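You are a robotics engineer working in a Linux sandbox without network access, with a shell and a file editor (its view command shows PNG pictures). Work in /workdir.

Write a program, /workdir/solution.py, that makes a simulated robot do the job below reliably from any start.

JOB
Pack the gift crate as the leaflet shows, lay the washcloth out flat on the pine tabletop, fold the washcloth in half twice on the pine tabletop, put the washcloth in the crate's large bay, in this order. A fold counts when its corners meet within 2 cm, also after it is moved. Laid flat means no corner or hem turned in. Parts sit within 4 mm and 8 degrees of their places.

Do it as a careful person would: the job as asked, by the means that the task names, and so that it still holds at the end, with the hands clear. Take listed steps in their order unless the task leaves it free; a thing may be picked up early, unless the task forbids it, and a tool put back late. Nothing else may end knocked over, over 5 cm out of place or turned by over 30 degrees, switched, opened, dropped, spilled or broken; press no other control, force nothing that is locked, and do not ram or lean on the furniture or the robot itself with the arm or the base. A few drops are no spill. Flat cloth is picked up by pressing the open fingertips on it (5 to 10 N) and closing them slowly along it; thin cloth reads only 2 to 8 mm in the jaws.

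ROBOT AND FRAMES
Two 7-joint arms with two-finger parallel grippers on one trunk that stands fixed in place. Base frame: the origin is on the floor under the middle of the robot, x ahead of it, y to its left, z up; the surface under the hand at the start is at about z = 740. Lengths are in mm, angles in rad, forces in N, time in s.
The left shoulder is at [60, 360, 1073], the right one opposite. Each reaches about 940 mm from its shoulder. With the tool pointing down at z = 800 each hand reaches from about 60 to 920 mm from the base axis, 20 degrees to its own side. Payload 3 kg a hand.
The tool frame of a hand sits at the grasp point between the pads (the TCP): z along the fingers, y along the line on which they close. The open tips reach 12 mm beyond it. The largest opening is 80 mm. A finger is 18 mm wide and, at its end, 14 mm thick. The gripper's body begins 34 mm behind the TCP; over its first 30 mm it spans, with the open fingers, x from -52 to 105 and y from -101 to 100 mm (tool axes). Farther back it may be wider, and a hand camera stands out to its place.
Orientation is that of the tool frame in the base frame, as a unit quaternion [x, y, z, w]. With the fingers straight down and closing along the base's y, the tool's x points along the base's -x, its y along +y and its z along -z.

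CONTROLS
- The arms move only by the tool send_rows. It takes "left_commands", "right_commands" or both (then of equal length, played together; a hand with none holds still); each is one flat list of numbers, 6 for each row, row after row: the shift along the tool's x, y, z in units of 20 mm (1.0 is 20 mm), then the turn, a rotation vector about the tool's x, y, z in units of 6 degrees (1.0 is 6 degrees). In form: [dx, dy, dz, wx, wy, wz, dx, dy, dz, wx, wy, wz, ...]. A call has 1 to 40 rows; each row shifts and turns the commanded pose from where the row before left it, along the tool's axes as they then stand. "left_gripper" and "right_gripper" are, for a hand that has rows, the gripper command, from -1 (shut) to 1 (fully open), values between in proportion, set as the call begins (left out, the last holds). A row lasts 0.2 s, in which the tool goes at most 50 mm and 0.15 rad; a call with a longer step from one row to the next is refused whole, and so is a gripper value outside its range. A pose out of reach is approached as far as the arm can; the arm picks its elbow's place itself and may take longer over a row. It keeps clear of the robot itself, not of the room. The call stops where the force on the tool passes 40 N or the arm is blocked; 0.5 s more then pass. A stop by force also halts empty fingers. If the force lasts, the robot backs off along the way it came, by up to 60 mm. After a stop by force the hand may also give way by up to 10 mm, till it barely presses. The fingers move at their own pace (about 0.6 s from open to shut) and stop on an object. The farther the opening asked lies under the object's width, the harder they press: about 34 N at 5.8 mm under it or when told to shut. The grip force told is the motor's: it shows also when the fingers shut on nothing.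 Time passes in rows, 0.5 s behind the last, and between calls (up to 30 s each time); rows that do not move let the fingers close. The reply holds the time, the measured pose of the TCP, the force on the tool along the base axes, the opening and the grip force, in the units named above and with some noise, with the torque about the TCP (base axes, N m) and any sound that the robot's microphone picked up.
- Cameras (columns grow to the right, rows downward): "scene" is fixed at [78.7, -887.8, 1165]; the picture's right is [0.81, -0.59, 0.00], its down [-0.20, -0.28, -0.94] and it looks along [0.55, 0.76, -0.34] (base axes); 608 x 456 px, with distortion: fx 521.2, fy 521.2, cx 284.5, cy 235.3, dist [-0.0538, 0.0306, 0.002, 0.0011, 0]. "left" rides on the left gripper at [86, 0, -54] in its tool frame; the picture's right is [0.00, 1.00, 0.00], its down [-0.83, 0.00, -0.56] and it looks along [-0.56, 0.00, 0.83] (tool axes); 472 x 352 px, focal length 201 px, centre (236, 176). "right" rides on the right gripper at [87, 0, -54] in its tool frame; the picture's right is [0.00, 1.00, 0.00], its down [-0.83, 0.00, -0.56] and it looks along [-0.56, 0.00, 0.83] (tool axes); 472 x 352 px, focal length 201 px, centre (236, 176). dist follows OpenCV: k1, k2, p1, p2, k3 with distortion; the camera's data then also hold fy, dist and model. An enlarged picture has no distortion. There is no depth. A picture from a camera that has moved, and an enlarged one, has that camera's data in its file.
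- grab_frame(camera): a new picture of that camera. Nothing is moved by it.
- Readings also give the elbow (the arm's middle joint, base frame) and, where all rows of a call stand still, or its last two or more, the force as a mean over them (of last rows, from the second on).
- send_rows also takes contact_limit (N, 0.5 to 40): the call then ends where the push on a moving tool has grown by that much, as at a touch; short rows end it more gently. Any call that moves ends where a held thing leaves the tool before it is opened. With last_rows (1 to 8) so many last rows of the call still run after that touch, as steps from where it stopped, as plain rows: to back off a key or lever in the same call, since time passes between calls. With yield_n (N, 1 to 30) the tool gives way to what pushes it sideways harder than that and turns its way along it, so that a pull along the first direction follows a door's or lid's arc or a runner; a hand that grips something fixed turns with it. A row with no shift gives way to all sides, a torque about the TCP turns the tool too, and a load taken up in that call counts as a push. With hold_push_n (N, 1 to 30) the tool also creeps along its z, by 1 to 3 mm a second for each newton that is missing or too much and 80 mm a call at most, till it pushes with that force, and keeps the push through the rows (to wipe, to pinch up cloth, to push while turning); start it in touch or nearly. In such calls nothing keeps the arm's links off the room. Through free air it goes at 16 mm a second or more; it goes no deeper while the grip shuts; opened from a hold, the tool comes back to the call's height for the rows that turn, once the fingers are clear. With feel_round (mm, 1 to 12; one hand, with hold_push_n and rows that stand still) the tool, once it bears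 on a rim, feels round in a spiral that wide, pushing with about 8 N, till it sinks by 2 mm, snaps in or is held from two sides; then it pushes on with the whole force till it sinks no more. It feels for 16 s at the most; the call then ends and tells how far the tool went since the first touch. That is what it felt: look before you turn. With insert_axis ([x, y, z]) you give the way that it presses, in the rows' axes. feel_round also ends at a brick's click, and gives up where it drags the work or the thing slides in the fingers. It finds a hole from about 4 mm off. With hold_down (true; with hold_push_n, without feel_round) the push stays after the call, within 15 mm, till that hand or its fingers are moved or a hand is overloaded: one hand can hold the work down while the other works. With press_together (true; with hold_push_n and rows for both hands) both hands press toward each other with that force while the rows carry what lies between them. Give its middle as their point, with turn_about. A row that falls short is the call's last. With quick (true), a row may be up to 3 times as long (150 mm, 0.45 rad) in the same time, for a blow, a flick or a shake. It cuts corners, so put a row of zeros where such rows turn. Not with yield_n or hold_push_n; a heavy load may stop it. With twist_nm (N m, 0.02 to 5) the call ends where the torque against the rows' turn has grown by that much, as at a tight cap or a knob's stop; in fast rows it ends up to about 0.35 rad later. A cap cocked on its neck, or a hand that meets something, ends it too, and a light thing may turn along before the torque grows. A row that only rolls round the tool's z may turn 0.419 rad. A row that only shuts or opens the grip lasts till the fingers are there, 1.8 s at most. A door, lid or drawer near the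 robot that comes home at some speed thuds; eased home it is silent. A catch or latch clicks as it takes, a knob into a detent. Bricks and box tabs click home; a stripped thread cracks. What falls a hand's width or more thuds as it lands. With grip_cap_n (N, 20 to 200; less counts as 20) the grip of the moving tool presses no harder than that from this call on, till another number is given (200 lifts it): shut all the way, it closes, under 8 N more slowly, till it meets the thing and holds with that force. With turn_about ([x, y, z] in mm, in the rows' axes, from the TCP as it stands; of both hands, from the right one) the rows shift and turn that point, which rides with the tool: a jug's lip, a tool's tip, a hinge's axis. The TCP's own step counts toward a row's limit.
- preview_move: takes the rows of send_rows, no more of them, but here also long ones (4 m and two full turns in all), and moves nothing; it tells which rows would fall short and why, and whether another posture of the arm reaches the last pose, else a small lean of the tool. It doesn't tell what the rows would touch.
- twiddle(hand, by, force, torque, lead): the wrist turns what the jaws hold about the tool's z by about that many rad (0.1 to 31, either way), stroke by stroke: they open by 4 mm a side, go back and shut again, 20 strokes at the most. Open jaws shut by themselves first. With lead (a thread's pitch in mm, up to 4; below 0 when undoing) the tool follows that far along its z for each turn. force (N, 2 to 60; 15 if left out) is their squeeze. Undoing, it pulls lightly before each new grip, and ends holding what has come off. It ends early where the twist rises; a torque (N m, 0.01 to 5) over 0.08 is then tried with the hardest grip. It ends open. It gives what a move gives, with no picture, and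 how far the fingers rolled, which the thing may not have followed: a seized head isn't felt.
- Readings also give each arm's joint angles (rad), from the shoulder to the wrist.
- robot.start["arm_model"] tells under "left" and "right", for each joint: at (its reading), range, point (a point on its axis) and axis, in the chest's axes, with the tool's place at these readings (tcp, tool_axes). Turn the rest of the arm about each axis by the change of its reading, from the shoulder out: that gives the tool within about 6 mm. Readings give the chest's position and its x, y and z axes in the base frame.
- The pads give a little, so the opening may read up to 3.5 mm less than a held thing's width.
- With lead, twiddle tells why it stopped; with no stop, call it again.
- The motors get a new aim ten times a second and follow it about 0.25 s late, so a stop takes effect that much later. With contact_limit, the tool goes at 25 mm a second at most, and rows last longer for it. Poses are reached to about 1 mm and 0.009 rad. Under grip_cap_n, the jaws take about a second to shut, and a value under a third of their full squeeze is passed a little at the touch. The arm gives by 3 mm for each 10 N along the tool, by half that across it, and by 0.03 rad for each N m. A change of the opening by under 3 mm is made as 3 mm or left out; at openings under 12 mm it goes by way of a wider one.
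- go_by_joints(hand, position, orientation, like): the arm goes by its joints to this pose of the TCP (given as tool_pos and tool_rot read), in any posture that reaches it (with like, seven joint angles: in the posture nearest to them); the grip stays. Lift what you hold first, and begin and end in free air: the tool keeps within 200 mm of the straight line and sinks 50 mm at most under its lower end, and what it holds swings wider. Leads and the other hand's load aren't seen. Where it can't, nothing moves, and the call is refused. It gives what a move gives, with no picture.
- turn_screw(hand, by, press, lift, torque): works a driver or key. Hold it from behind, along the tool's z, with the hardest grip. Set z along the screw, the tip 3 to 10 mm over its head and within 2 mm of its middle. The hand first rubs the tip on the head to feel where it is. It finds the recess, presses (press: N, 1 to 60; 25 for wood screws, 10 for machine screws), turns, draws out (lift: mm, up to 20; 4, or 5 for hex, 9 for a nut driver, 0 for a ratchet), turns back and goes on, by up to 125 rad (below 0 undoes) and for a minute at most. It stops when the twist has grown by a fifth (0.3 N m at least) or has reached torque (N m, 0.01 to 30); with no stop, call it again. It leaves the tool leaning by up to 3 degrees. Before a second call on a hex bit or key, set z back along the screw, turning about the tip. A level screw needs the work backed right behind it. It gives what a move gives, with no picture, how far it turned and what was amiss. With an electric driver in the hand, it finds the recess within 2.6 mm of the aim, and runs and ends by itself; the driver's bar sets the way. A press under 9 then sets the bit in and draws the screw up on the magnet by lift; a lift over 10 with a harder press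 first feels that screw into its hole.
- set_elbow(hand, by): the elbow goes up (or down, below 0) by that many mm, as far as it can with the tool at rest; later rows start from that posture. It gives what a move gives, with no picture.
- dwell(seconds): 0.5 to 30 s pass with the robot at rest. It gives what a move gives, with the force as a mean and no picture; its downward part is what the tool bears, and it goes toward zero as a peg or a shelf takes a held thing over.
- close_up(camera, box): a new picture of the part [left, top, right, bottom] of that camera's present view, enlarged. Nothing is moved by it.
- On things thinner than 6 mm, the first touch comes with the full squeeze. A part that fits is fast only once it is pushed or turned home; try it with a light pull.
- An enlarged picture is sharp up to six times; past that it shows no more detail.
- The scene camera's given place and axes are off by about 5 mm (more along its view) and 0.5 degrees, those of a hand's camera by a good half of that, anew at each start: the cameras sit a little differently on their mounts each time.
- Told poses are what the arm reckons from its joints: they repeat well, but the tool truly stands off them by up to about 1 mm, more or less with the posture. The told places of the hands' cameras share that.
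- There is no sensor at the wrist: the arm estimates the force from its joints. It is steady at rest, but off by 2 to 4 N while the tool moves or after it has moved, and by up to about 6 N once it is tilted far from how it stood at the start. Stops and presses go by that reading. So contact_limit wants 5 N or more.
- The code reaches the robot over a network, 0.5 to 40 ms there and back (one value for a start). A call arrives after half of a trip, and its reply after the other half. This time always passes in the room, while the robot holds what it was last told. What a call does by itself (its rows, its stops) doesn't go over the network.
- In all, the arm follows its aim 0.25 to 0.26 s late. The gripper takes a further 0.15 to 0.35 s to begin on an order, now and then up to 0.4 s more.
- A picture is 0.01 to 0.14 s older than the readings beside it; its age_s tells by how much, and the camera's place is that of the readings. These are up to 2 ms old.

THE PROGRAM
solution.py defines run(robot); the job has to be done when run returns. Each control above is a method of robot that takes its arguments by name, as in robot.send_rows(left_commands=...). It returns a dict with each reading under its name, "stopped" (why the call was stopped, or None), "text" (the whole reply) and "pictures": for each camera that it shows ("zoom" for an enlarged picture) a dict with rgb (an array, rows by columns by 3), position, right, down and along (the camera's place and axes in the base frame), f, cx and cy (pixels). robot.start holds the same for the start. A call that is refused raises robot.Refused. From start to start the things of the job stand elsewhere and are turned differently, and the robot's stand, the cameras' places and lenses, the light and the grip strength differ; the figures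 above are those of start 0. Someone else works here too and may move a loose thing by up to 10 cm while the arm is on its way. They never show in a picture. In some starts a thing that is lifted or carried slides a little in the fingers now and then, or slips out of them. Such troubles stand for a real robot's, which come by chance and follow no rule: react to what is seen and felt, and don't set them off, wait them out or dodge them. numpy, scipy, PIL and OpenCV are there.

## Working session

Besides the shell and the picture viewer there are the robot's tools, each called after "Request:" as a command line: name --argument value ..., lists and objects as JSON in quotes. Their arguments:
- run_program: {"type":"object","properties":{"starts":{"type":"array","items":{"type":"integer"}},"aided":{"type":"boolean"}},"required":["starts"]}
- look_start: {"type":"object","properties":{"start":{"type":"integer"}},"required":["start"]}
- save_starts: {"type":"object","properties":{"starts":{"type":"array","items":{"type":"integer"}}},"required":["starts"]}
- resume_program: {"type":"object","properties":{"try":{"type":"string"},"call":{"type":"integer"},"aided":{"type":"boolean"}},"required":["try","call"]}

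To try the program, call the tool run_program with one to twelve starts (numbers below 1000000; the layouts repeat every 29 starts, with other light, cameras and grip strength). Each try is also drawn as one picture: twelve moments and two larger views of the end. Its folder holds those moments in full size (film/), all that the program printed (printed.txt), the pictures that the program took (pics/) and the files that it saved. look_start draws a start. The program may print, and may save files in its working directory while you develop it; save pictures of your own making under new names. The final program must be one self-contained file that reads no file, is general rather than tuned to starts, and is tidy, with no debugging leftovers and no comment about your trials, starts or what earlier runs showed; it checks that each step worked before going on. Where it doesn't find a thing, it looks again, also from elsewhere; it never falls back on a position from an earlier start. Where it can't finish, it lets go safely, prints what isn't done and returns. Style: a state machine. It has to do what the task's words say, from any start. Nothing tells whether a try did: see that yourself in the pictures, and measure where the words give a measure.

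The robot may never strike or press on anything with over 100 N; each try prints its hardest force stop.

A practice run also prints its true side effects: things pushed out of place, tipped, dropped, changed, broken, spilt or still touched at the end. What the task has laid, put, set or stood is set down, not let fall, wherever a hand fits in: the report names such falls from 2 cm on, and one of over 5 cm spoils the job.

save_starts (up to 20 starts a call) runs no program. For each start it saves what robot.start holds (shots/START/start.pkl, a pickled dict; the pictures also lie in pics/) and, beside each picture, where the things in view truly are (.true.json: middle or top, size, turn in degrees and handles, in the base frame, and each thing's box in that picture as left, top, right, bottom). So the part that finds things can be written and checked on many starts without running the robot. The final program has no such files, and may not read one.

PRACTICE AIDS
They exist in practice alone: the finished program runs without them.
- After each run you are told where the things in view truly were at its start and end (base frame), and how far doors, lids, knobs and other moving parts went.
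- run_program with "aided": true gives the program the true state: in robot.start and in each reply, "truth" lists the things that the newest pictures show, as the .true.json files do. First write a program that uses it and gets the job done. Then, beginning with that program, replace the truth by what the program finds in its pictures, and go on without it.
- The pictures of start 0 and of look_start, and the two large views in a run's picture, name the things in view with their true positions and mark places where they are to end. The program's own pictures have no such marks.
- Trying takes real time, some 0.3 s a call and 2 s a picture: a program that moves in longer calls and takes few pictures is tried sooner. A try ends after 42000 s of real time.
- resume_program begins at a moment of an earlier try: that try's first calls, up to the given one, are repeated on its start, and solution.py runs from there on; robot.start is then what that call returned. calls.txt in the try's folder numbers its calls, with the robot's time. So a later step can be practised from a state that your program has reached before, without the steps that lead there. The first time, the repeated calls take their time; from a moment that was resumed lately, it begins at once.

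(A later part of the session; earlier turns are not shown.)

```bash
cd /workdir; wc -l src/*; grep -E 'FALLEN|fmeas|PINCH|^[a-z_]+: ' runs/056_start19/printed.txt | head -60
```

```text
   320 src/a_base.py
   222 src/b_see.py
   533 src/c_things.py
   111 src/d_plan.py
   265 src/e_scene.py
   343 src/f_pack.py
   149 src/g_shape.py
   416 src/h_cloth.py
   191 src/i_job.py
  2550 total
  fmeas [ 580.7 -284.3  204.9   18.2    7.4    7.1] 0.78
  fmeas [ 580.9 -284.1  204.8   18.1    0.5    7.6] 0.77
FALLEN FallenDivider [ 580.9 -284.1  204.8   18.1    0.5    7.6]
lift_divider: no grip fits the fallen divider
  fmeas [ 580.2 -284.3  204.7   17.6    3.4    7.5] 0.76
  fmeas [ 580.4 -284.2  204.7   18.2   -0.4    7.7] 0.75
FALLEN FallenDivider [ 580.4 -284.2  204.7   18.2   -0.4    7.7]
lift_divider: no grip fits the fallen divider
  fmeas [ 580.6 -284.3  204.8   17.8    7.4    6.8] 0.75
  fmeas [ 580.5 -284.4  204.7   18.2    1.9    7.8] 0.8
FALLEN FallenDivider [ 580.5 -284.4  204.7   18.2    1.9    7.8]
lift_divider: no grip fits the fallen divider
  fmeas [ 580.9 -284.   204.8   17.3    5.7    6.7] 0.73
  fmeas [ 580.6 -284.2  204.7   18.2    2.1    7.8] 0.76
FALLEN FallenDivider [ 580.6 -284.2  204.7   18.2    2.1    7.8]
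lift_divider: no grip fits the fallen divider
  fmeas [ 580.9 -284.3  204.9   17.6    8.2    6.9] 0.75
  fmeas [ 580.7 -284.2  204.6   18.3    0.     7.6] 0.7
FALLEN FallenDivider [ 580.7 -284.2  204.6   18.3    0.     7.6]
lift_divider: no grip fits the fallen divider
```

```bash
cd /workdir; grep -E 'FALLEN|fmeas|PINCH|^[a-z_]+: ' runs/056_start24/printed.txt | head -60; cat dev/v10.py
```

```text
  fmeas [ 727.5 -221.4  170.8   19.8    0.9    0.6] 0.75
  fmeas [ 728.6 -221.   171.1   21.4   -0.9   -0.2] 0.81
FALLEN FallenDivider [ 728.6 -221.   171.1   21.4   -0.9   -0.2]
lift_divider: no grip fits the fallen divider
  fmeas [ 727.8 -221.3  171.    20.1   -0.7    0.2] 0.8
  fmeas [ 728.2 -221.2  171.    21.3    0.3    0.1] 0.81
FALLEN FallenDivider [ 728.2 -221.2  171.    21.3    0.3    0.1]
lift_divider: no grip fits the fallen divider
  fmeas [ 727.9 -221.3  171.    20.8   -0.4    0.1] 0.79
  fmeas [ 728.4 -221.   171.    21.5   -1.2    0. ] 0.81
FALLEN FallenDivider [ 728.4 -221.   171.    21.5   -1.2    0. ]
lift_divider: no grip fits the fallen divider
  fmeas [ 727.8 -221.   171.1   20.2   -0.6    0.2] 0.81
  fmeas [ 728.8 -221.1  171.3   21.8   -3.    -0.4] 0.76
FALLEN FallenDivider [ 728.8 -221.1  171.3   21.8   -3.    -0.4]
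lift_divider: no grip fits the fallen divider
  fmeas [ 727.8 -221.1  171.1   20.1   -0.5    0.5] 0.84
  fmeas [ 728.8 -221.1  171.    21.6   -1.5   -0.3] 0.77
FALLEN FallenDivider [ 728.8 -221.1  171.    21.6   -1.5   -0.3]
lift_divider: no grip fits the fallen divider
def drop_divider(J,n):
    rng=np.random.default_rng(n); S,P,A=J.scene,J.packer,J.arms
    P.plan(); P.pick(); m=P.move; goal=P.seat_pose(Crate.RIM+16)
    way=route(A.pose(m.hand),goal,np.vstack([Gripper.skin(5),P.hold.in_tool(m.part.hull())]),S.bodies(but=m.part))
    a,b=way[0],way[-2] if len(way)>2 else way[-1]; u=rng.uniform(0.0,0.7)
    A.move({m.hand:[a,a.toward(b,u)]},step=30)
    A.move({m.hand:a.toward(b,u+0.3)},step=9,gap=16)
    A.wait(m.hand,2); P.hold=None
    print('DROPPED',round(u,2),A.robot.truth['crate divider'])
def variant(J,n):
    real=J.pick; first=[1]
    @functools.wraps(real)
    def pick():
        if not first: return real()
        first.pop(); drop_divider(J,n); J.packer.put_back()
        if not DATA: return J.find_crate
        S=J.scene; S.parts[0].spot=None
        for b in (-245.0,0.0): S.survey(b)
        t=J.arms.robot.truth['crate divider']; c=np.array(t['centre'])
        area=np.vstack([placed(rectangle((0,0),(110,45),up),np.r_[c[:2],t['yaw'],c[2]-740]) for up in (-10,20)])
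        for turn,pitch in ((170,0),(60,25),(0,0)): S.view_of('right',area,turn,S.CLOSE,pitch)
        print('CRATE',S.crate.spot.tolist(),S.arms.mount['right'].tolist(),S.white['right'].tolist())
        _pk.dump(dict(crate=S.crate.spot,mount=S.arms.mount,white=S.white,table=vars(S.table),leaflet=vars(S.leaflet),rest=[vars(r) for r in S.rest],spots=[p.spot for p in S.parts],truth=J.arms.robot.truth['crate divider'],n=J.arms.robot.n),open('state.pkl','wb'))
    J.pick=pick
    ins=J.insert
    @functools.wraps(ins)
    def insert():
        ins(); print('SEATED',J.arms.robot.truth['crate divider']['centre']); return J.finish
    J.insert=insert
_wrap(Scene,'find_fallen',lambda s,r:print('FALLEN',type(s.divider.posture).__name__,s.divider.spot))
_wrap(FallenDivider,'measure',lambda s,r,*a:print('  fmeas',r[0],round(float(r[1]),2)))
_wrap(Handover,'carry_to',before=lambda s,*a:print('PINCH',round(s.pinch.cost),s.pinch.end,(-s.pinch.hold.rot.T@s.pinch.hold.pos),s.pinch.pose.lean))
DATA=False
```

```bash
cd /workdir; cat src/f_pack.py; cat src/i_job.py
```

```text
# ---------------------------------------------------------------- packing the crate

class Packer:
    """The steps that bring one part after another to its seat."""
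    SEARCH = [np.zeros(2)] * 2 + [radius * heading(angle) for radius, step in ((1.3, 90), (2.5, 45))
                                  for angle in range(0, 360, step)]
    WIGGLE = 3.2                    # how far an end of the divider may be off its slot

    def __init__(self, scene):
        self.scene, self.arms, self.crate = scene, scene.arms, scene.crate
        self.move = self.hold = None
        self.first_gap = 0.0    # of the jaws, as they took the part
        self.doubted = None     # the part for whose sake the crate was last looked for anew

    def next_part(self):
        return next((part for part in self.scene.parts if not part.packed), None)

    def ways(self, part):
        """Kinds of transfer that bring the part nearer to its seat, from the most direct to the most roundabout."""
        scene, posture = self.scene, part.posture
        bodies = scene.bodies(but=part)
        if posture is part:
            spots = [spot for spot in scene.free_spots(part, True, 1) if np.linalg.norm((spot - part.spot)[:2]) > 15]
            direct = Transfer.level(part, [self.crate.spot_of(part.seat)], bodies, final=True)
            aside = Transfer.level(part, spots or scene.free_spots(part, False, 2), bodies)
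            yield from (aside, direct) if part.may_lean(part.spot) else (direct, aside)
        else:
            free = scene.free_spots(part)
            yield Transfer.righting(posture, part.spot, free, bodies)
            if part.reversible:
                part.spot = part.spot + (0, 0, 180, 0)
                yield Transfer.righting(posture, part.spot, free, bodies)
            tilt = 90.0 * (posture.tilt > 100)
            if tilt:
                yield Transfer.righting(posture, part.spot, free[:3], bodies, tilt)
            turned = (spot + (0, 0, yaw, 0) for spot in free for yaw in (90, 270, 0, 180))
            handy = (spot for spot in turned if any(Transfer.righting(posture, spot, [spot], bodies, tilt)))
            yield Transfer.level(posture, list(itertools.islice(handy, 4)), bodies)
        if any(grips_at(hand, posture, part.spot, scene.fixtures()) for hand in HANDS):
            for neighbour in sorted(scene.loose(but=part),
                                    key=lambda thing: np.linalg.norm((thing.spot - part.spot)[:2])):
                if neighbour.spot[3] == 0:
                    yield Transfer.level(neighbour.posture, scene.free_spots(neighbour, True)[-3:],
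                                         scene.bodies(but=neighbour))

    def plan(self):
        """Choose the next transfer, if there is one."""
        choices = (min(ways, key=lambda way: way.cost, default=None) for ways in self.ways(self.next_part()))
        self.move = next(filter(None, choices), None)
        return self.move

    def nudge(self):
        """Press the shut fingers on the next part and draw it out of a place where no grip fits."""
        part, scene = self.next_part(), self.scene
        hand, bodies = scene.nearer_hand(part.spot), scene.bodies(but=part)
        top, skin = placed(UP * part.posture.height, part.spot), Gripper.skin(0)
        hull = placed(part.posture.hull() * (1, 1, 0) + UP * 14, part.spot)
        walls = [body for body in bodies if body.distance(at(part.spot, part.spot[3])) > 1]
        way = max((np.r_[30 * heading(angle), 0.0] for angle in range(0, 360, 15)),
                  key=lambda way: clearance(hull + way, walls).min() - 99 * (~scene.table.holds(hull + 2 * way)).any())
        poses = [leaned_to_reach(hand, Pose(top + UP * TIP - way / 4, yaw, heading(yaw) * pitch))
                 for yaw in allowed_yaws(hand, top, bearing(way), 30) for pitch in (0, -20)]

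        def room(pose):
            return min(clearance(pose.shifted(way * share).place(skin), bodies).min() for share in (0, 0.5, 1))

        def merit(pose):
            return min(room(pose), 3) + abs(pose.rot[:, 1] @ unit(way)) - np.linalg.norm(pose.lean) / 20

        press = max(poses, key=merit)
        if room(press) < 0.5:
            raise Trouble(f"no finger fits to the {part.name}")
        scene.park(other(hand))
        scene.travel(hand, press.shifted(UP * 20), gap=0)
        part.upset = True
        if self.arms.move({hand: press.shifted(UP * -10)}, step=3, contact_limit=6):
            press = self.arms.pose(hand).shifted(UP * -3.5)
            self.arms.move({hand: [press, press.shifted(way)]}, step=4)
        self.arms.move({hand: self.arms.pose(hand).shifted(UP * 50)}, step=15)

    def sight_part(self):
        """Measure the part anew from just above it."""
        part, hand = self.move.part, self.move.hand
        view = self.arms.look(hand, placed(part.hull(15.0), part.spot))
        spot, share = part.measure([view], part.spot, self.scene.screens(hand, but=part), (7.0, 4.0, 2.0, 1.2))
        moved = np.linalg.norm(spot[:2] - part.spot[:2]) + abs(spot[2] - part.spot[2]) / 3
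        palette = colours(view, self.scene.white[hand])
        if moved > 8 or share < 0.8 * part.sure_share or part.shows_at(view, palette, spot) < 0.25:
            raise Trouble(f"the {part.name} is not where it was")
        part.spot = spot

    def take_pose(self):
        move = self.move
        return grip_pose(move.part, move.part.spot, move.take.yaw + move.part.spot[2] - move.start[2], move.pitch)

    def pick(self):
        part, hand, arms = self.move.part, self.move.hand, self.arms
        self.scene.park(other(hand))
        above = self.take_pose().raised_to(part.spot[3] + part.height + 32)
        self.scene.travel(hand, above, gap=self.move.take_gap, rest=1)
        self.sight_part()
        if isinstance(part, Divider) and box_distance(part.spot[:2] - self.crate.spot[:2], Crate.HALF) > 0:
            self.scene.rest = part.rest()
        take = self.take_pose()
        if arms.move({hand: [take.raised_to(part.spot[3] + part.height + 20), take]}, step=5, contact_limit=9):
            raise Trouble(f"the fingers met something above the {part.name}")
        arms.shut(hand, self.move.width - part.upright.squeeze, part.upright.grip_n)
        self.first_gap = arms.gap(hand)
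        self.hold = Hold(Hold.of(part.spot, take).rot, Hold.of(part.spot, arms.pose(hand)).pos * [1, 0, 1])
        self.check_grip()
        arms.move({hand: arms.pose(hand).shifted(UP * 22)}, step=11)
        self.check_grip(1.2)

    def holding(self):
        return (self.hold is not None and self.arms.grip_force(self.move.hand) > 3
                and -4.5 < self.arms.gap(self.move.hand) - self.move.width < 3.0)

    def check_grip(self, give=np.inf):
        """Jaws that have closed by more than `give` since they took the part have it by their tips only."""
        if not self.holding() or self.first_gap - self.arms.gap(self.move.hand) > give:
            raise Trouble(f"the {self.move.part.name} is not firmly in the jaws")

    def held(self, points):
        """Points of the held part in the base frame."""
        return self.arms.pose(self.move.hand).place(self.hold.in_tool(points))

    def held_spot(self):
        foot, ahead = self.held([(0, 0, 0), (1, 0, 0)])
        return np.r_[foot[:2], bearing(ahead - foot), foot[2] - TABLE_Z]

    def pose_over(self, spot, height, like):
        """The pose near `like` that holds the part upright over the spot, with its foot at this height."""
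        yaw = bearing((like.rot @ self.hold.rot)[:, 0])
        if len(self.move.part.yaws) > 1:
            yaw += wrap(spot[2] - yaw, 180)
        return self.hold.pose_for(np.r_[spot[:2], yaw, height], like.yaw)

    def seat_pose(self, height, offset=(0.0, 0.0)):
        spot = self.crate.spot_of(self.move.part.seat + np.r_[offset, 0.0, 0.0])
        return self.pose_over(spot, height, self.move.leave)

    def carry_to(self, pose):
        part = self.move.part
        self.scene.travel(self.move.hand, pose, self.hold.in_tool(part.hull()), but=part, step=30, rest=1)
        self.check_grip()

    def carry(self):
        part, hand = self.move.part, self.move.hand
        self.carry_to(self.seat_pose(Crate.RIM + 16))
        self.check_grip(1.4)
        if not self.scene.sight_crate(hand, 5.0, part.solids(self.held_spot())) and part is not self.doubted:
            self.doubted = part
            raise Trouble("the crate does not show where it was")

    def lower(self, pose):
        """Feel down toward the pose; returns how high the part's foot then is."""
        self.arms.move({self.move.hand: pose}, step=3, contact_limit=8)
        return self.held_spot()[3]

    def slanted(self, height, rise, along, right, left):
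        """The pose with the divider's right end this high, its left end `rise` higher, each so far off its slot."""
        half, pose = self.move.part.half[0], self.seat_pose(height, (right, along))
        pivot = placed((self.move.part.seat[0] + right, along - half, height), self.crate.spot)
        turn = Rotation.from_rotvec(about_z(self.crate.spot[2]) @ (rise, 0, right - left) / (2 * half)).as_matrix()
        return Pose.from_matrix(pivot + turn @ (pose.pos - pivot), turn @ pose.rot, pose.yaw)

    def ease_in(self):
        """The slots leave the divider a millimetre: wiggle its right end in, move it to the wall, then the left end."""
        wiggle = itertools.cycle((self.WIGGLE, -self.WIGGLE))
        stops = [(height, 17, 3.0, next(wiggle), 0) for height in np.linspace(45, 33, 8)]
        stops += [(31, 17, along, next(wiggle), 0) for along in np.linspace(2.0, -3.0, 5)] + [(29, 17, -4.0, 0, 0)]
        stops += [(29, rise, -5.0, 0, next(wiggle)) for rise in np.linspace(16, 3, 8)]
        self.arms.move({self.move.hand: self.slanted(48, 17, 3.0, 0, 0)}, step=8)
        if self.arms.move({self.move.hand: [self.slanted(*stop) for stop in stops]}, step=1.3, contact_limit=14):
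            raise Trouble("the divider has jammed")
        self.crate.spot = self.crate.spot_of(np.array([0.0, -4.5, 0.0, 0.0]))      # the wall gives way

    def insert(self):
        part, hand, seat = self.move.part, self.move.hand, self.move.part.seat
        hover, offsets = Crate.INSERT + 12, self.SEARCH
        if isinstance(part, Divider):
            self.ease_in()
            hover, offsets = 26.0, self.SEARCH[:2]
        for attempt, offset in enumerate(offsets):
            self.arms.move({hand: self.seat_pose(hover, offset)}, step=8)
            depth = self.lower(self.seat_pose(seat[3] - 6, offset))
            self.check_grip()
            if not seat[3] - 4 < depth < Crate.INSERT + 11:
                break       # nothing is under it, or something other than the insert
            if depth < seat[3] + (8.5 if attempt else 2):       # it may have slid down in the jaws
                self.release(self.move.leave_gap)
                part.spot, part.packed = self.crate.spot_of(seat), True
                return
            hover = depth + 12
        raise Trouble(f"the {part.name} does not go in")

    def set_down(self):
        """Leave the part at a spot on its way."""
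        part, leave = self.move.part, self.move.leave
        self.carry_to(leave.shifted(UP * 22))
        self.lower(leave.shifted(UP * -8))
        self.check_grip()
        if self.arms.pose(self.move.hand).pos[2] > leave.pos[2] + 14:
            raise Trouble(f"something is under the {part.name}")
        self.release(self.move.leave_gap)
        part.spot, part.upright.upset = self.move.goal, part is not part.upright or part.may_lean(self.move.start)

    def release(self, gap):
        hand, top = self.move.hand, self.held(self.move.part.hull())[:, 2].max() - TABLE_Z
        self.arms.wait(hand, gap=max(gap, 13.0))
        self.hold = None
        self.arms.move({hand: self.arms.pose(hand).raised_to(top + 32)}, step=15)

    def put_back(self):
        """Stand what the hand still holds where it was taken from, and lift the hand clear."""
        if self.move is None:
            return
        part, hand = self.move.part, self.move.hand
        part.upright.upset = True
        try:
            if self.holding():
                self.carry_to(self.pose_over(part.spot, part.spot[3] + 30, self.move.take))
                self.lower(self.pose_over(part.spot, part.spot[3] - 8, self.move.take))
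        finally:
            if self.hold is not None:
                if self.holding():
                    self.lower(self.arms.pose(hand).raised_to(part.grip_height - 4))
                part.spot = np.r_[self.held_spot()[:3], part.spot[3]]
                self.release(self.move.width + Transfer.SEAT_PLAY)
            self.move = None

    def review_seats(self):
        """See that the packed parts stand in their pockets; one that does not counts as loose again."""
        scene, crate = self.scene, self.crate
        area = np.vstack([crate.insert_hull(), crate.insert_hull() + UP * 60])
        views = [scene.view_of("right", area, turn, 240) for turn in (170, 20)]
        scene.sight_crate("right", 7.0)
        palettes = [colours(view, scene.white["right"]) for view in views]
        for part in [part for part in scene.parts if part.packed and type(part) in Crate.POCKETS]:
            seat = crate.spot_of(part.seat)
            _, share = part.measure(views, seat, crate.contents(but=part) + crate.solids(), (3.0, 2.0, 1.2))
            if share < 0.3 or max(part.shows_at(view, palette, seat) for view, palette in zip(views, palettes)) < 0.4:
                part.packed, part.upset = False, True


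class Handover:
    """Stands a fallen divider up: the right hand tilts it by one shoulder's edges, the left takes the other's faces."""
    Pinch = collections.namedtuple("Pinch", "cost end hold pose gap")

    def __init__(self, scene):
        self.scene, self.arms, self.divider = scene, scene.arms, scene.divider
        self.pinch = None

    @staticmethod
    def pose(hand, hold, frame):
        return hold.pose_in(*frame, np.mean(yaw_range(hand, frame[1])))

    @staticmethod
    def ease(hand, pose):
        """How much reach and wrist turn a pose leaves; below zero the arm cannot take it."""
        low, high = yaw_range(hand, pose.pos)
        return min(reach_left(hand, pose), pose.yaw - low, high - pose.yaw)

    def meeting(self):
        """The divider's frame where the hands meet: well above the table, its tab tilted half way to the left."""
        return FallenDivider.frame((290 + self.scene.crate.spot[0] / 2, 0.0, 0.0, 170.0, 45.0, 0.0))

    def pinches(self):
        """The edge grips that fit, with the camera outward; the deeper the fingertips get, the better."""
        bodies, lying = self.scene.bodies(but=self.divider), FallenDivider.frame(self.divider.spot)
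        for end, along, pitch, depth, play in itertools.product((-1, 1), range(48, 89, 8), (-30, -15, 0, 15, 30),
                                                                (12.0, 8.0, 4.0, 1.5, 0.0), (14.0, 7.0)):
            cos, sin = heading(pitch)
            hold = Hold.by((end * along, depth - TIP * cos - 9 * abs(sin), Divider.SHOULDER / 2),
                           (end * cos, sin, 0), (-end * sin, cos, 0))
            pose, gap = self.pose("right", hold, lying), Divider.SHOULDER + play
            ease = min(self.ease("right", pose), self.ease("right", self.pose("right", hold, self.meeting())))
            if ease > 0 and depth >= abs(pitch) / 4 and along + 3 * min(pitch, 0) / 2 > 40:
                room = clearance(pose.place(Gripper.skin(gap, play)), bodies).min()
                if room > 0.5:
                    risk = 12 * np.exp(-room / 2.5) + 20 * np.exp(-depth / 3) + 6 * np.exp(-ease / 8) - play
                    yield self.Pinch(risk + abs(pitch) / 8 + abs(along - 64) / 16, end, hold, pose, gap)

    def holding(self):
        return abs(self.arms.gap("right") - Divider.SHOULDER) < 3 and self.arms.grip_force("right") > 3

    def carry_to(self, pose):
        self.scene.travel("right", pose, self.pinch.hold.in_tool(self.divider.hull()), but=self.divider, step=30)

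    def lift(self):
        arms = self.arms
        self.pinch = min(self.pinches(), key=lambda pinch: pinch.cost, default=None)
        if not self.pinch:
            raise Trouble("no grip fits the fallen divider")
        pose, back = self.pinch.pose, -self.pinch.pose.rot[:, 2]
        self.scene.park("left")
        self.scene.travel("right", pose.shifted(back * 40), gap=self.pinch.gap)
        if arms.move({"right": pose}, step=4, contact_limit=7):
            arms.move({"right": arms.pose("right").shifted(back * 1.5)})
        arms.shut("right", Divider.SHOULDER - self.divider.squeeze, self.divider.grip_n)
        if not self.holding():
            raise Trouble("the fallen divider is not in the jaws")
        arms.move({"right": arms.pose("right").shifted(UP * 50)}, step=10)
        self.carry_to(self.pose("right", self.pinch.hold, self.meeting()))

    def pass_on(self):
        """Give the divider to the left hand; returns that hand's hold and the transfer that stands it in the bay."""
        arms, divider, end = self.arms, self.divider, self.pinch.end
        hold = Hold.by((-65 * end, 0, Divider.SHOULDER - 6), (-end, 0, 0), -UP)
        take = self.pose("left", hold, self.meeting())
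        self.scene.travel("left", take.shifted(take.rot[:, 2] * -110), gap=40)
        if (arms.move({"left": take.shifted(take.rot[:, 2] * -35)}, step=25)
                or arms.move({"left": take}, step=4, contact_limit=7) or not self.holding()):
            raise Trouble("the left hand does not get to the divider")
        arms.shut("left", 0.0, divider.grip_n)
        if not 2.5 < arms.gap("left") < 8:
            raise Trouble("the left hand has missed the divider")
        arms.wait("right", gap=Divider.SHOULDER + 20)
        arms.move({"right": arms.pose("right").shifted(arms.pose("right").rot[:, 2] * -110)}, step=20)
        goals = [self.scene.crate.spot_of(np.r_[Crate.BAY, yaw, Crate.FLOOR]) for yaw in range(45, 360, 90)]
        leaves = [self.pose("left", hold, (about_z(goal[2]), at(goal, goal[3]))) for goal in goals]
        goal, leave = max(zip(goals, leaves),
                          key=lambda pair: min(self.ease("left", pair[1]), 20) - abs(pair[1].yaw - take.yaw) / 20)
        divider.spot, divider.posture, self.pinch = goal, divider, None
        grip = Grip(0.0, leave, 20.0)
        return hold, Transfer("left", divider, goal, (0.0, 2 * divider.half[1]), grip, grip)

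    def lay_back(self):
        """Draw the left hand away, and lay the divider where it lay if the right hand still has it."""
        arms, pinch, self.divider.upset = self.arms, self.pinch, True
        if not pinch:
            return
        if np.linalg.norm(arms.pose("left").pos - arms.pose("right").pos) < 260:
            arms.wait("left", gap=40)
            arms.move({"left": arms.pose("left").shifted(arms.pose("left").rot[:, 2] * -110)}, step=20)
        if self.holding():
            self.carry_to(pinch.pose.shifted(UP * 25))
            arms.move({"right": pinch.pose}, step=3, contact_limit=8)
        self.divider.spot[:2] = arms.pose("right").place(pinch.hold.in_tool(FallenDivider.MIDDLE))[:2]
        arms.wait("right", gap=pinch.gap)
        arms.move({"right": arms.pose("right").shifted(UP * 50)}, step=15)


# ---------------------------------------------------------------- the state machine

class Job:
    """Each state is a method that returns the next state. Trouble in one leads to its recovery, a few times at most."""
    STEPS = "pack the crate", "lay the washcloth flat", "fold it once", "fold it twice", "put it in the bay"
    MOST_DETOURS = 20       # moves of parts that do not end in a seat
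    EDGE_LOOKOUTS = (0, 0), (80, 90), (40, -70), (140, 20)      # from the left hand's place of rest

    def __init__(self, robot):
        self.robot, self.arms = robot, Arms(robot)
        self.scene = Scene(self.arms)
        self.packer, self.handover, self.folder = Packer(self.scene), Handover(self.scene), Folder(self.scene)
        self.shape = None       # the washcloth as last seen
        self.steps_done = self.detours = 0
        self.troubles = collections.Counter()

    def run(self):
        recovery = {
            self.find_crate: (self.find_crate, 5), self.find_parts: (self.find_crate, 3),
            self.pick: (self.put_back, 14), self.carry: (self.put_back, 12), self.insert: (self.put_back, 10),
            self.set_down: (self.put_back, 10), self.nudge: (self.find_crate, 3),
            self.put_back: (self.find_crate, 5), self.check_crate: (self.find_crate, 3),
            self.lift_divider: (self.lay_back, 4), self.hand_over: (self.lay_back, 3),
            self.lay_back: (self.find_crate, 3), self.find_edge: (self.find_edge, len(self.EDGE_LOOKOUTS) - 1),
            self.spread: (self.free_hands, 16), self.shake_out: (self.free_hands, 6),
        }
        state = self.find_crate
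        while state:
            try:
                state = state()
            except (Trouble, self.robot.Refused) as trouble:
                print(f"{state.__name__}: {trouble}")
                self.troubles[state] += 1
                fallback, most = recovery.get(state, (self.free_hands, 4))
                state = fallback if self.troubles[state] <= most else self.give_up
        undone = self.STEPS[self.steps_done:]
        print("Not done: " + ", ".join(undone) if undone else "The job is done.")

    def find_crate(self):
        scene, stood = self.scene, self.scene.crate.spot
        views = [scene.find_crate(self.troubles[self.find_crate]), self.arms.look("left")]
        if scene.table is None:
            scene.calibrate("right")
            scene.find_bounds(views + scene.survey()[0])
        else:
            scene.view_of("right", scene.crate.insert_hull(), 0, 220)
            if not scene.sight_crate("right", 7.0):
                scene.crate.spot = stood
                raise Trouble("the crate does not show clearly")
        if "left" not in scene.calibrated:
            scene.calibrate("left")
        return self.find_parts

    def find_parts(self):
        if self.troubles[self.insert] > 1:      # a packed part may be in the way
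            self.packer.review_seats()
        self.scene.find_parts()
        return self.lift_divider if isinstance(self.scene.divider.posture, FallenDivider) else self.pick

    def lift_divider(self):
        self.handover.lift()
        return self.hand_over

    def hand_over(self):
        self.packer.hold, self.packer.move = self.handover.pass_on()
        self.scene.park("right")
        return self.set_down

    def lay_back(self):
        self.handover.lay_back()
        return self.find_crate

    def pick(self):
        if not self.packer.plan():
            return self.nudge
        self.packer.pick()
        return self.carry if self.packer.move.final else self.set_down

    def set_down(self):
        self.packer.set_down()
        return self.after_detour(self.find_parts if self.packer.move.part.upright.upset else self.pick)

    def nudge(self):
        self.packer.nudge()
        return self.after_detour(self.find_crate)

    def after_detour(self, state):
        self.detours += 1
        return state if self.detours <= self.MOST_DETOURS else self.give_up

    def carry(self):
        self.packer.carry()
        return self.insert

    def insert(self):
        self.packer.insert()
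        return self.pick if self.packer.next_part() else self.check_crate

    def put_back(self):
        self.packer.put_back()
        return self.find_crate

    def confirm(self, step, worked=True):
        """Count the step as done, and those after it as still to do."""
        self.steps_done = self.STEPS.index(step) + bool(worked)
        if not worked:
            raise Trouble(f"it did not work to {step}")

    def check_crate(self):
        self.packer.review_seats()
        self.confirm("pack the crate", not self.packer.next_part())
        self.scene.park("right")
        return self.find_edge

    def find_edge(self):
        self.scene.sight_left_edge(self.EDGE_LOOKOUTS[self.troubles[self.find_edge]])
        return self.spread

    def spread(self):
        self.steps_done = 1
        self.folder.spread(self.shape or self.folder.survey())
        self.shape = self.folder.smooth()
        self.confirm("lay the washcloth flat", self.shape.is_flat())
        return self.fold_once

    def fold_once(self):
        self.folder.fold_once(self.shape)
        self.shape = self.folder.survey(6.0)
        self.confirm("fold it once", self.shape.is_strip())
        return self.turn_strip

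    def turn_strip(self):
        self.folder.turn_strip(self.shape)
        self.shape = self.folder.survey(6.0)
        self.confirm("fold it once", self.shape.is_strip())
        return self.fold_twice

    def fold_twice(self):
        self.folder.fold_twice(self.shape)
        self.shape = self.folder.survey(15.0)
        self.confirm("fold it twice", self.shape.is_packet())
        return self.stow

    def stow(self):
        self.folder.stow(self.shape)
        self.shape = self.folder.view_bay()
        self.confirm("put it in the bay", self.shape.is_packet(8.0) and self.folder.in_bay(self.shape))
        return self.finish

    def free_hands(self):
        """Let go of the washcloth and go on from the shape that it has; after two failures on one shape, begin anew."""
        self.folder.let_go()
        self.shape = self.folder.survey(6.0)
        if self.shape.is_flat():
            self.confirm("lay the washcloth flat")
            return self.fold_once
        if self.shape.line[:, 1].min() < self.folder.crate_side() - 20:
            return self.shake_out
        if self.steps_done == 3 and self.shape.is_strip() and self.troubles[self.fold_twice] % 2:
            return self.fold_twice
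        if self.steps_done == 4 and self.shape.is_packet() and self.troubles[self.stow] % 2:
            return self.stow
        laid_ends = self.folder.laid_ends
        hopeful = self.troubles[self.spread] % 2 and (laid_ends is None or self.shape.shows_whole_hem(laid_ends))
        return self.spread if hopeful or not self.shape.is_crumpled() else self.shake_out

    def shake_out(self):
        self.steps_done = 1
        self.shape = self.folder.shake_out(self.shape)
        self.troubles[self.spread] += self.troubles[self.spread] % 2
        return self.spread

    def give_up(self):
        with contextlib.suppress(Trouble, self.robot.Refused):
            if self.steps_done:
                self.folder.let_go()
            else:
                self.packer.put_back()
                self.handover.lay_back()
        return self.finish

    def finish(self):
        for hand in HANDS:
            with contextlib.suppress(Trouble, self.robot.Refused):
                self.scene.park(hand)


def run(robot):
    Job(robot).run()
```

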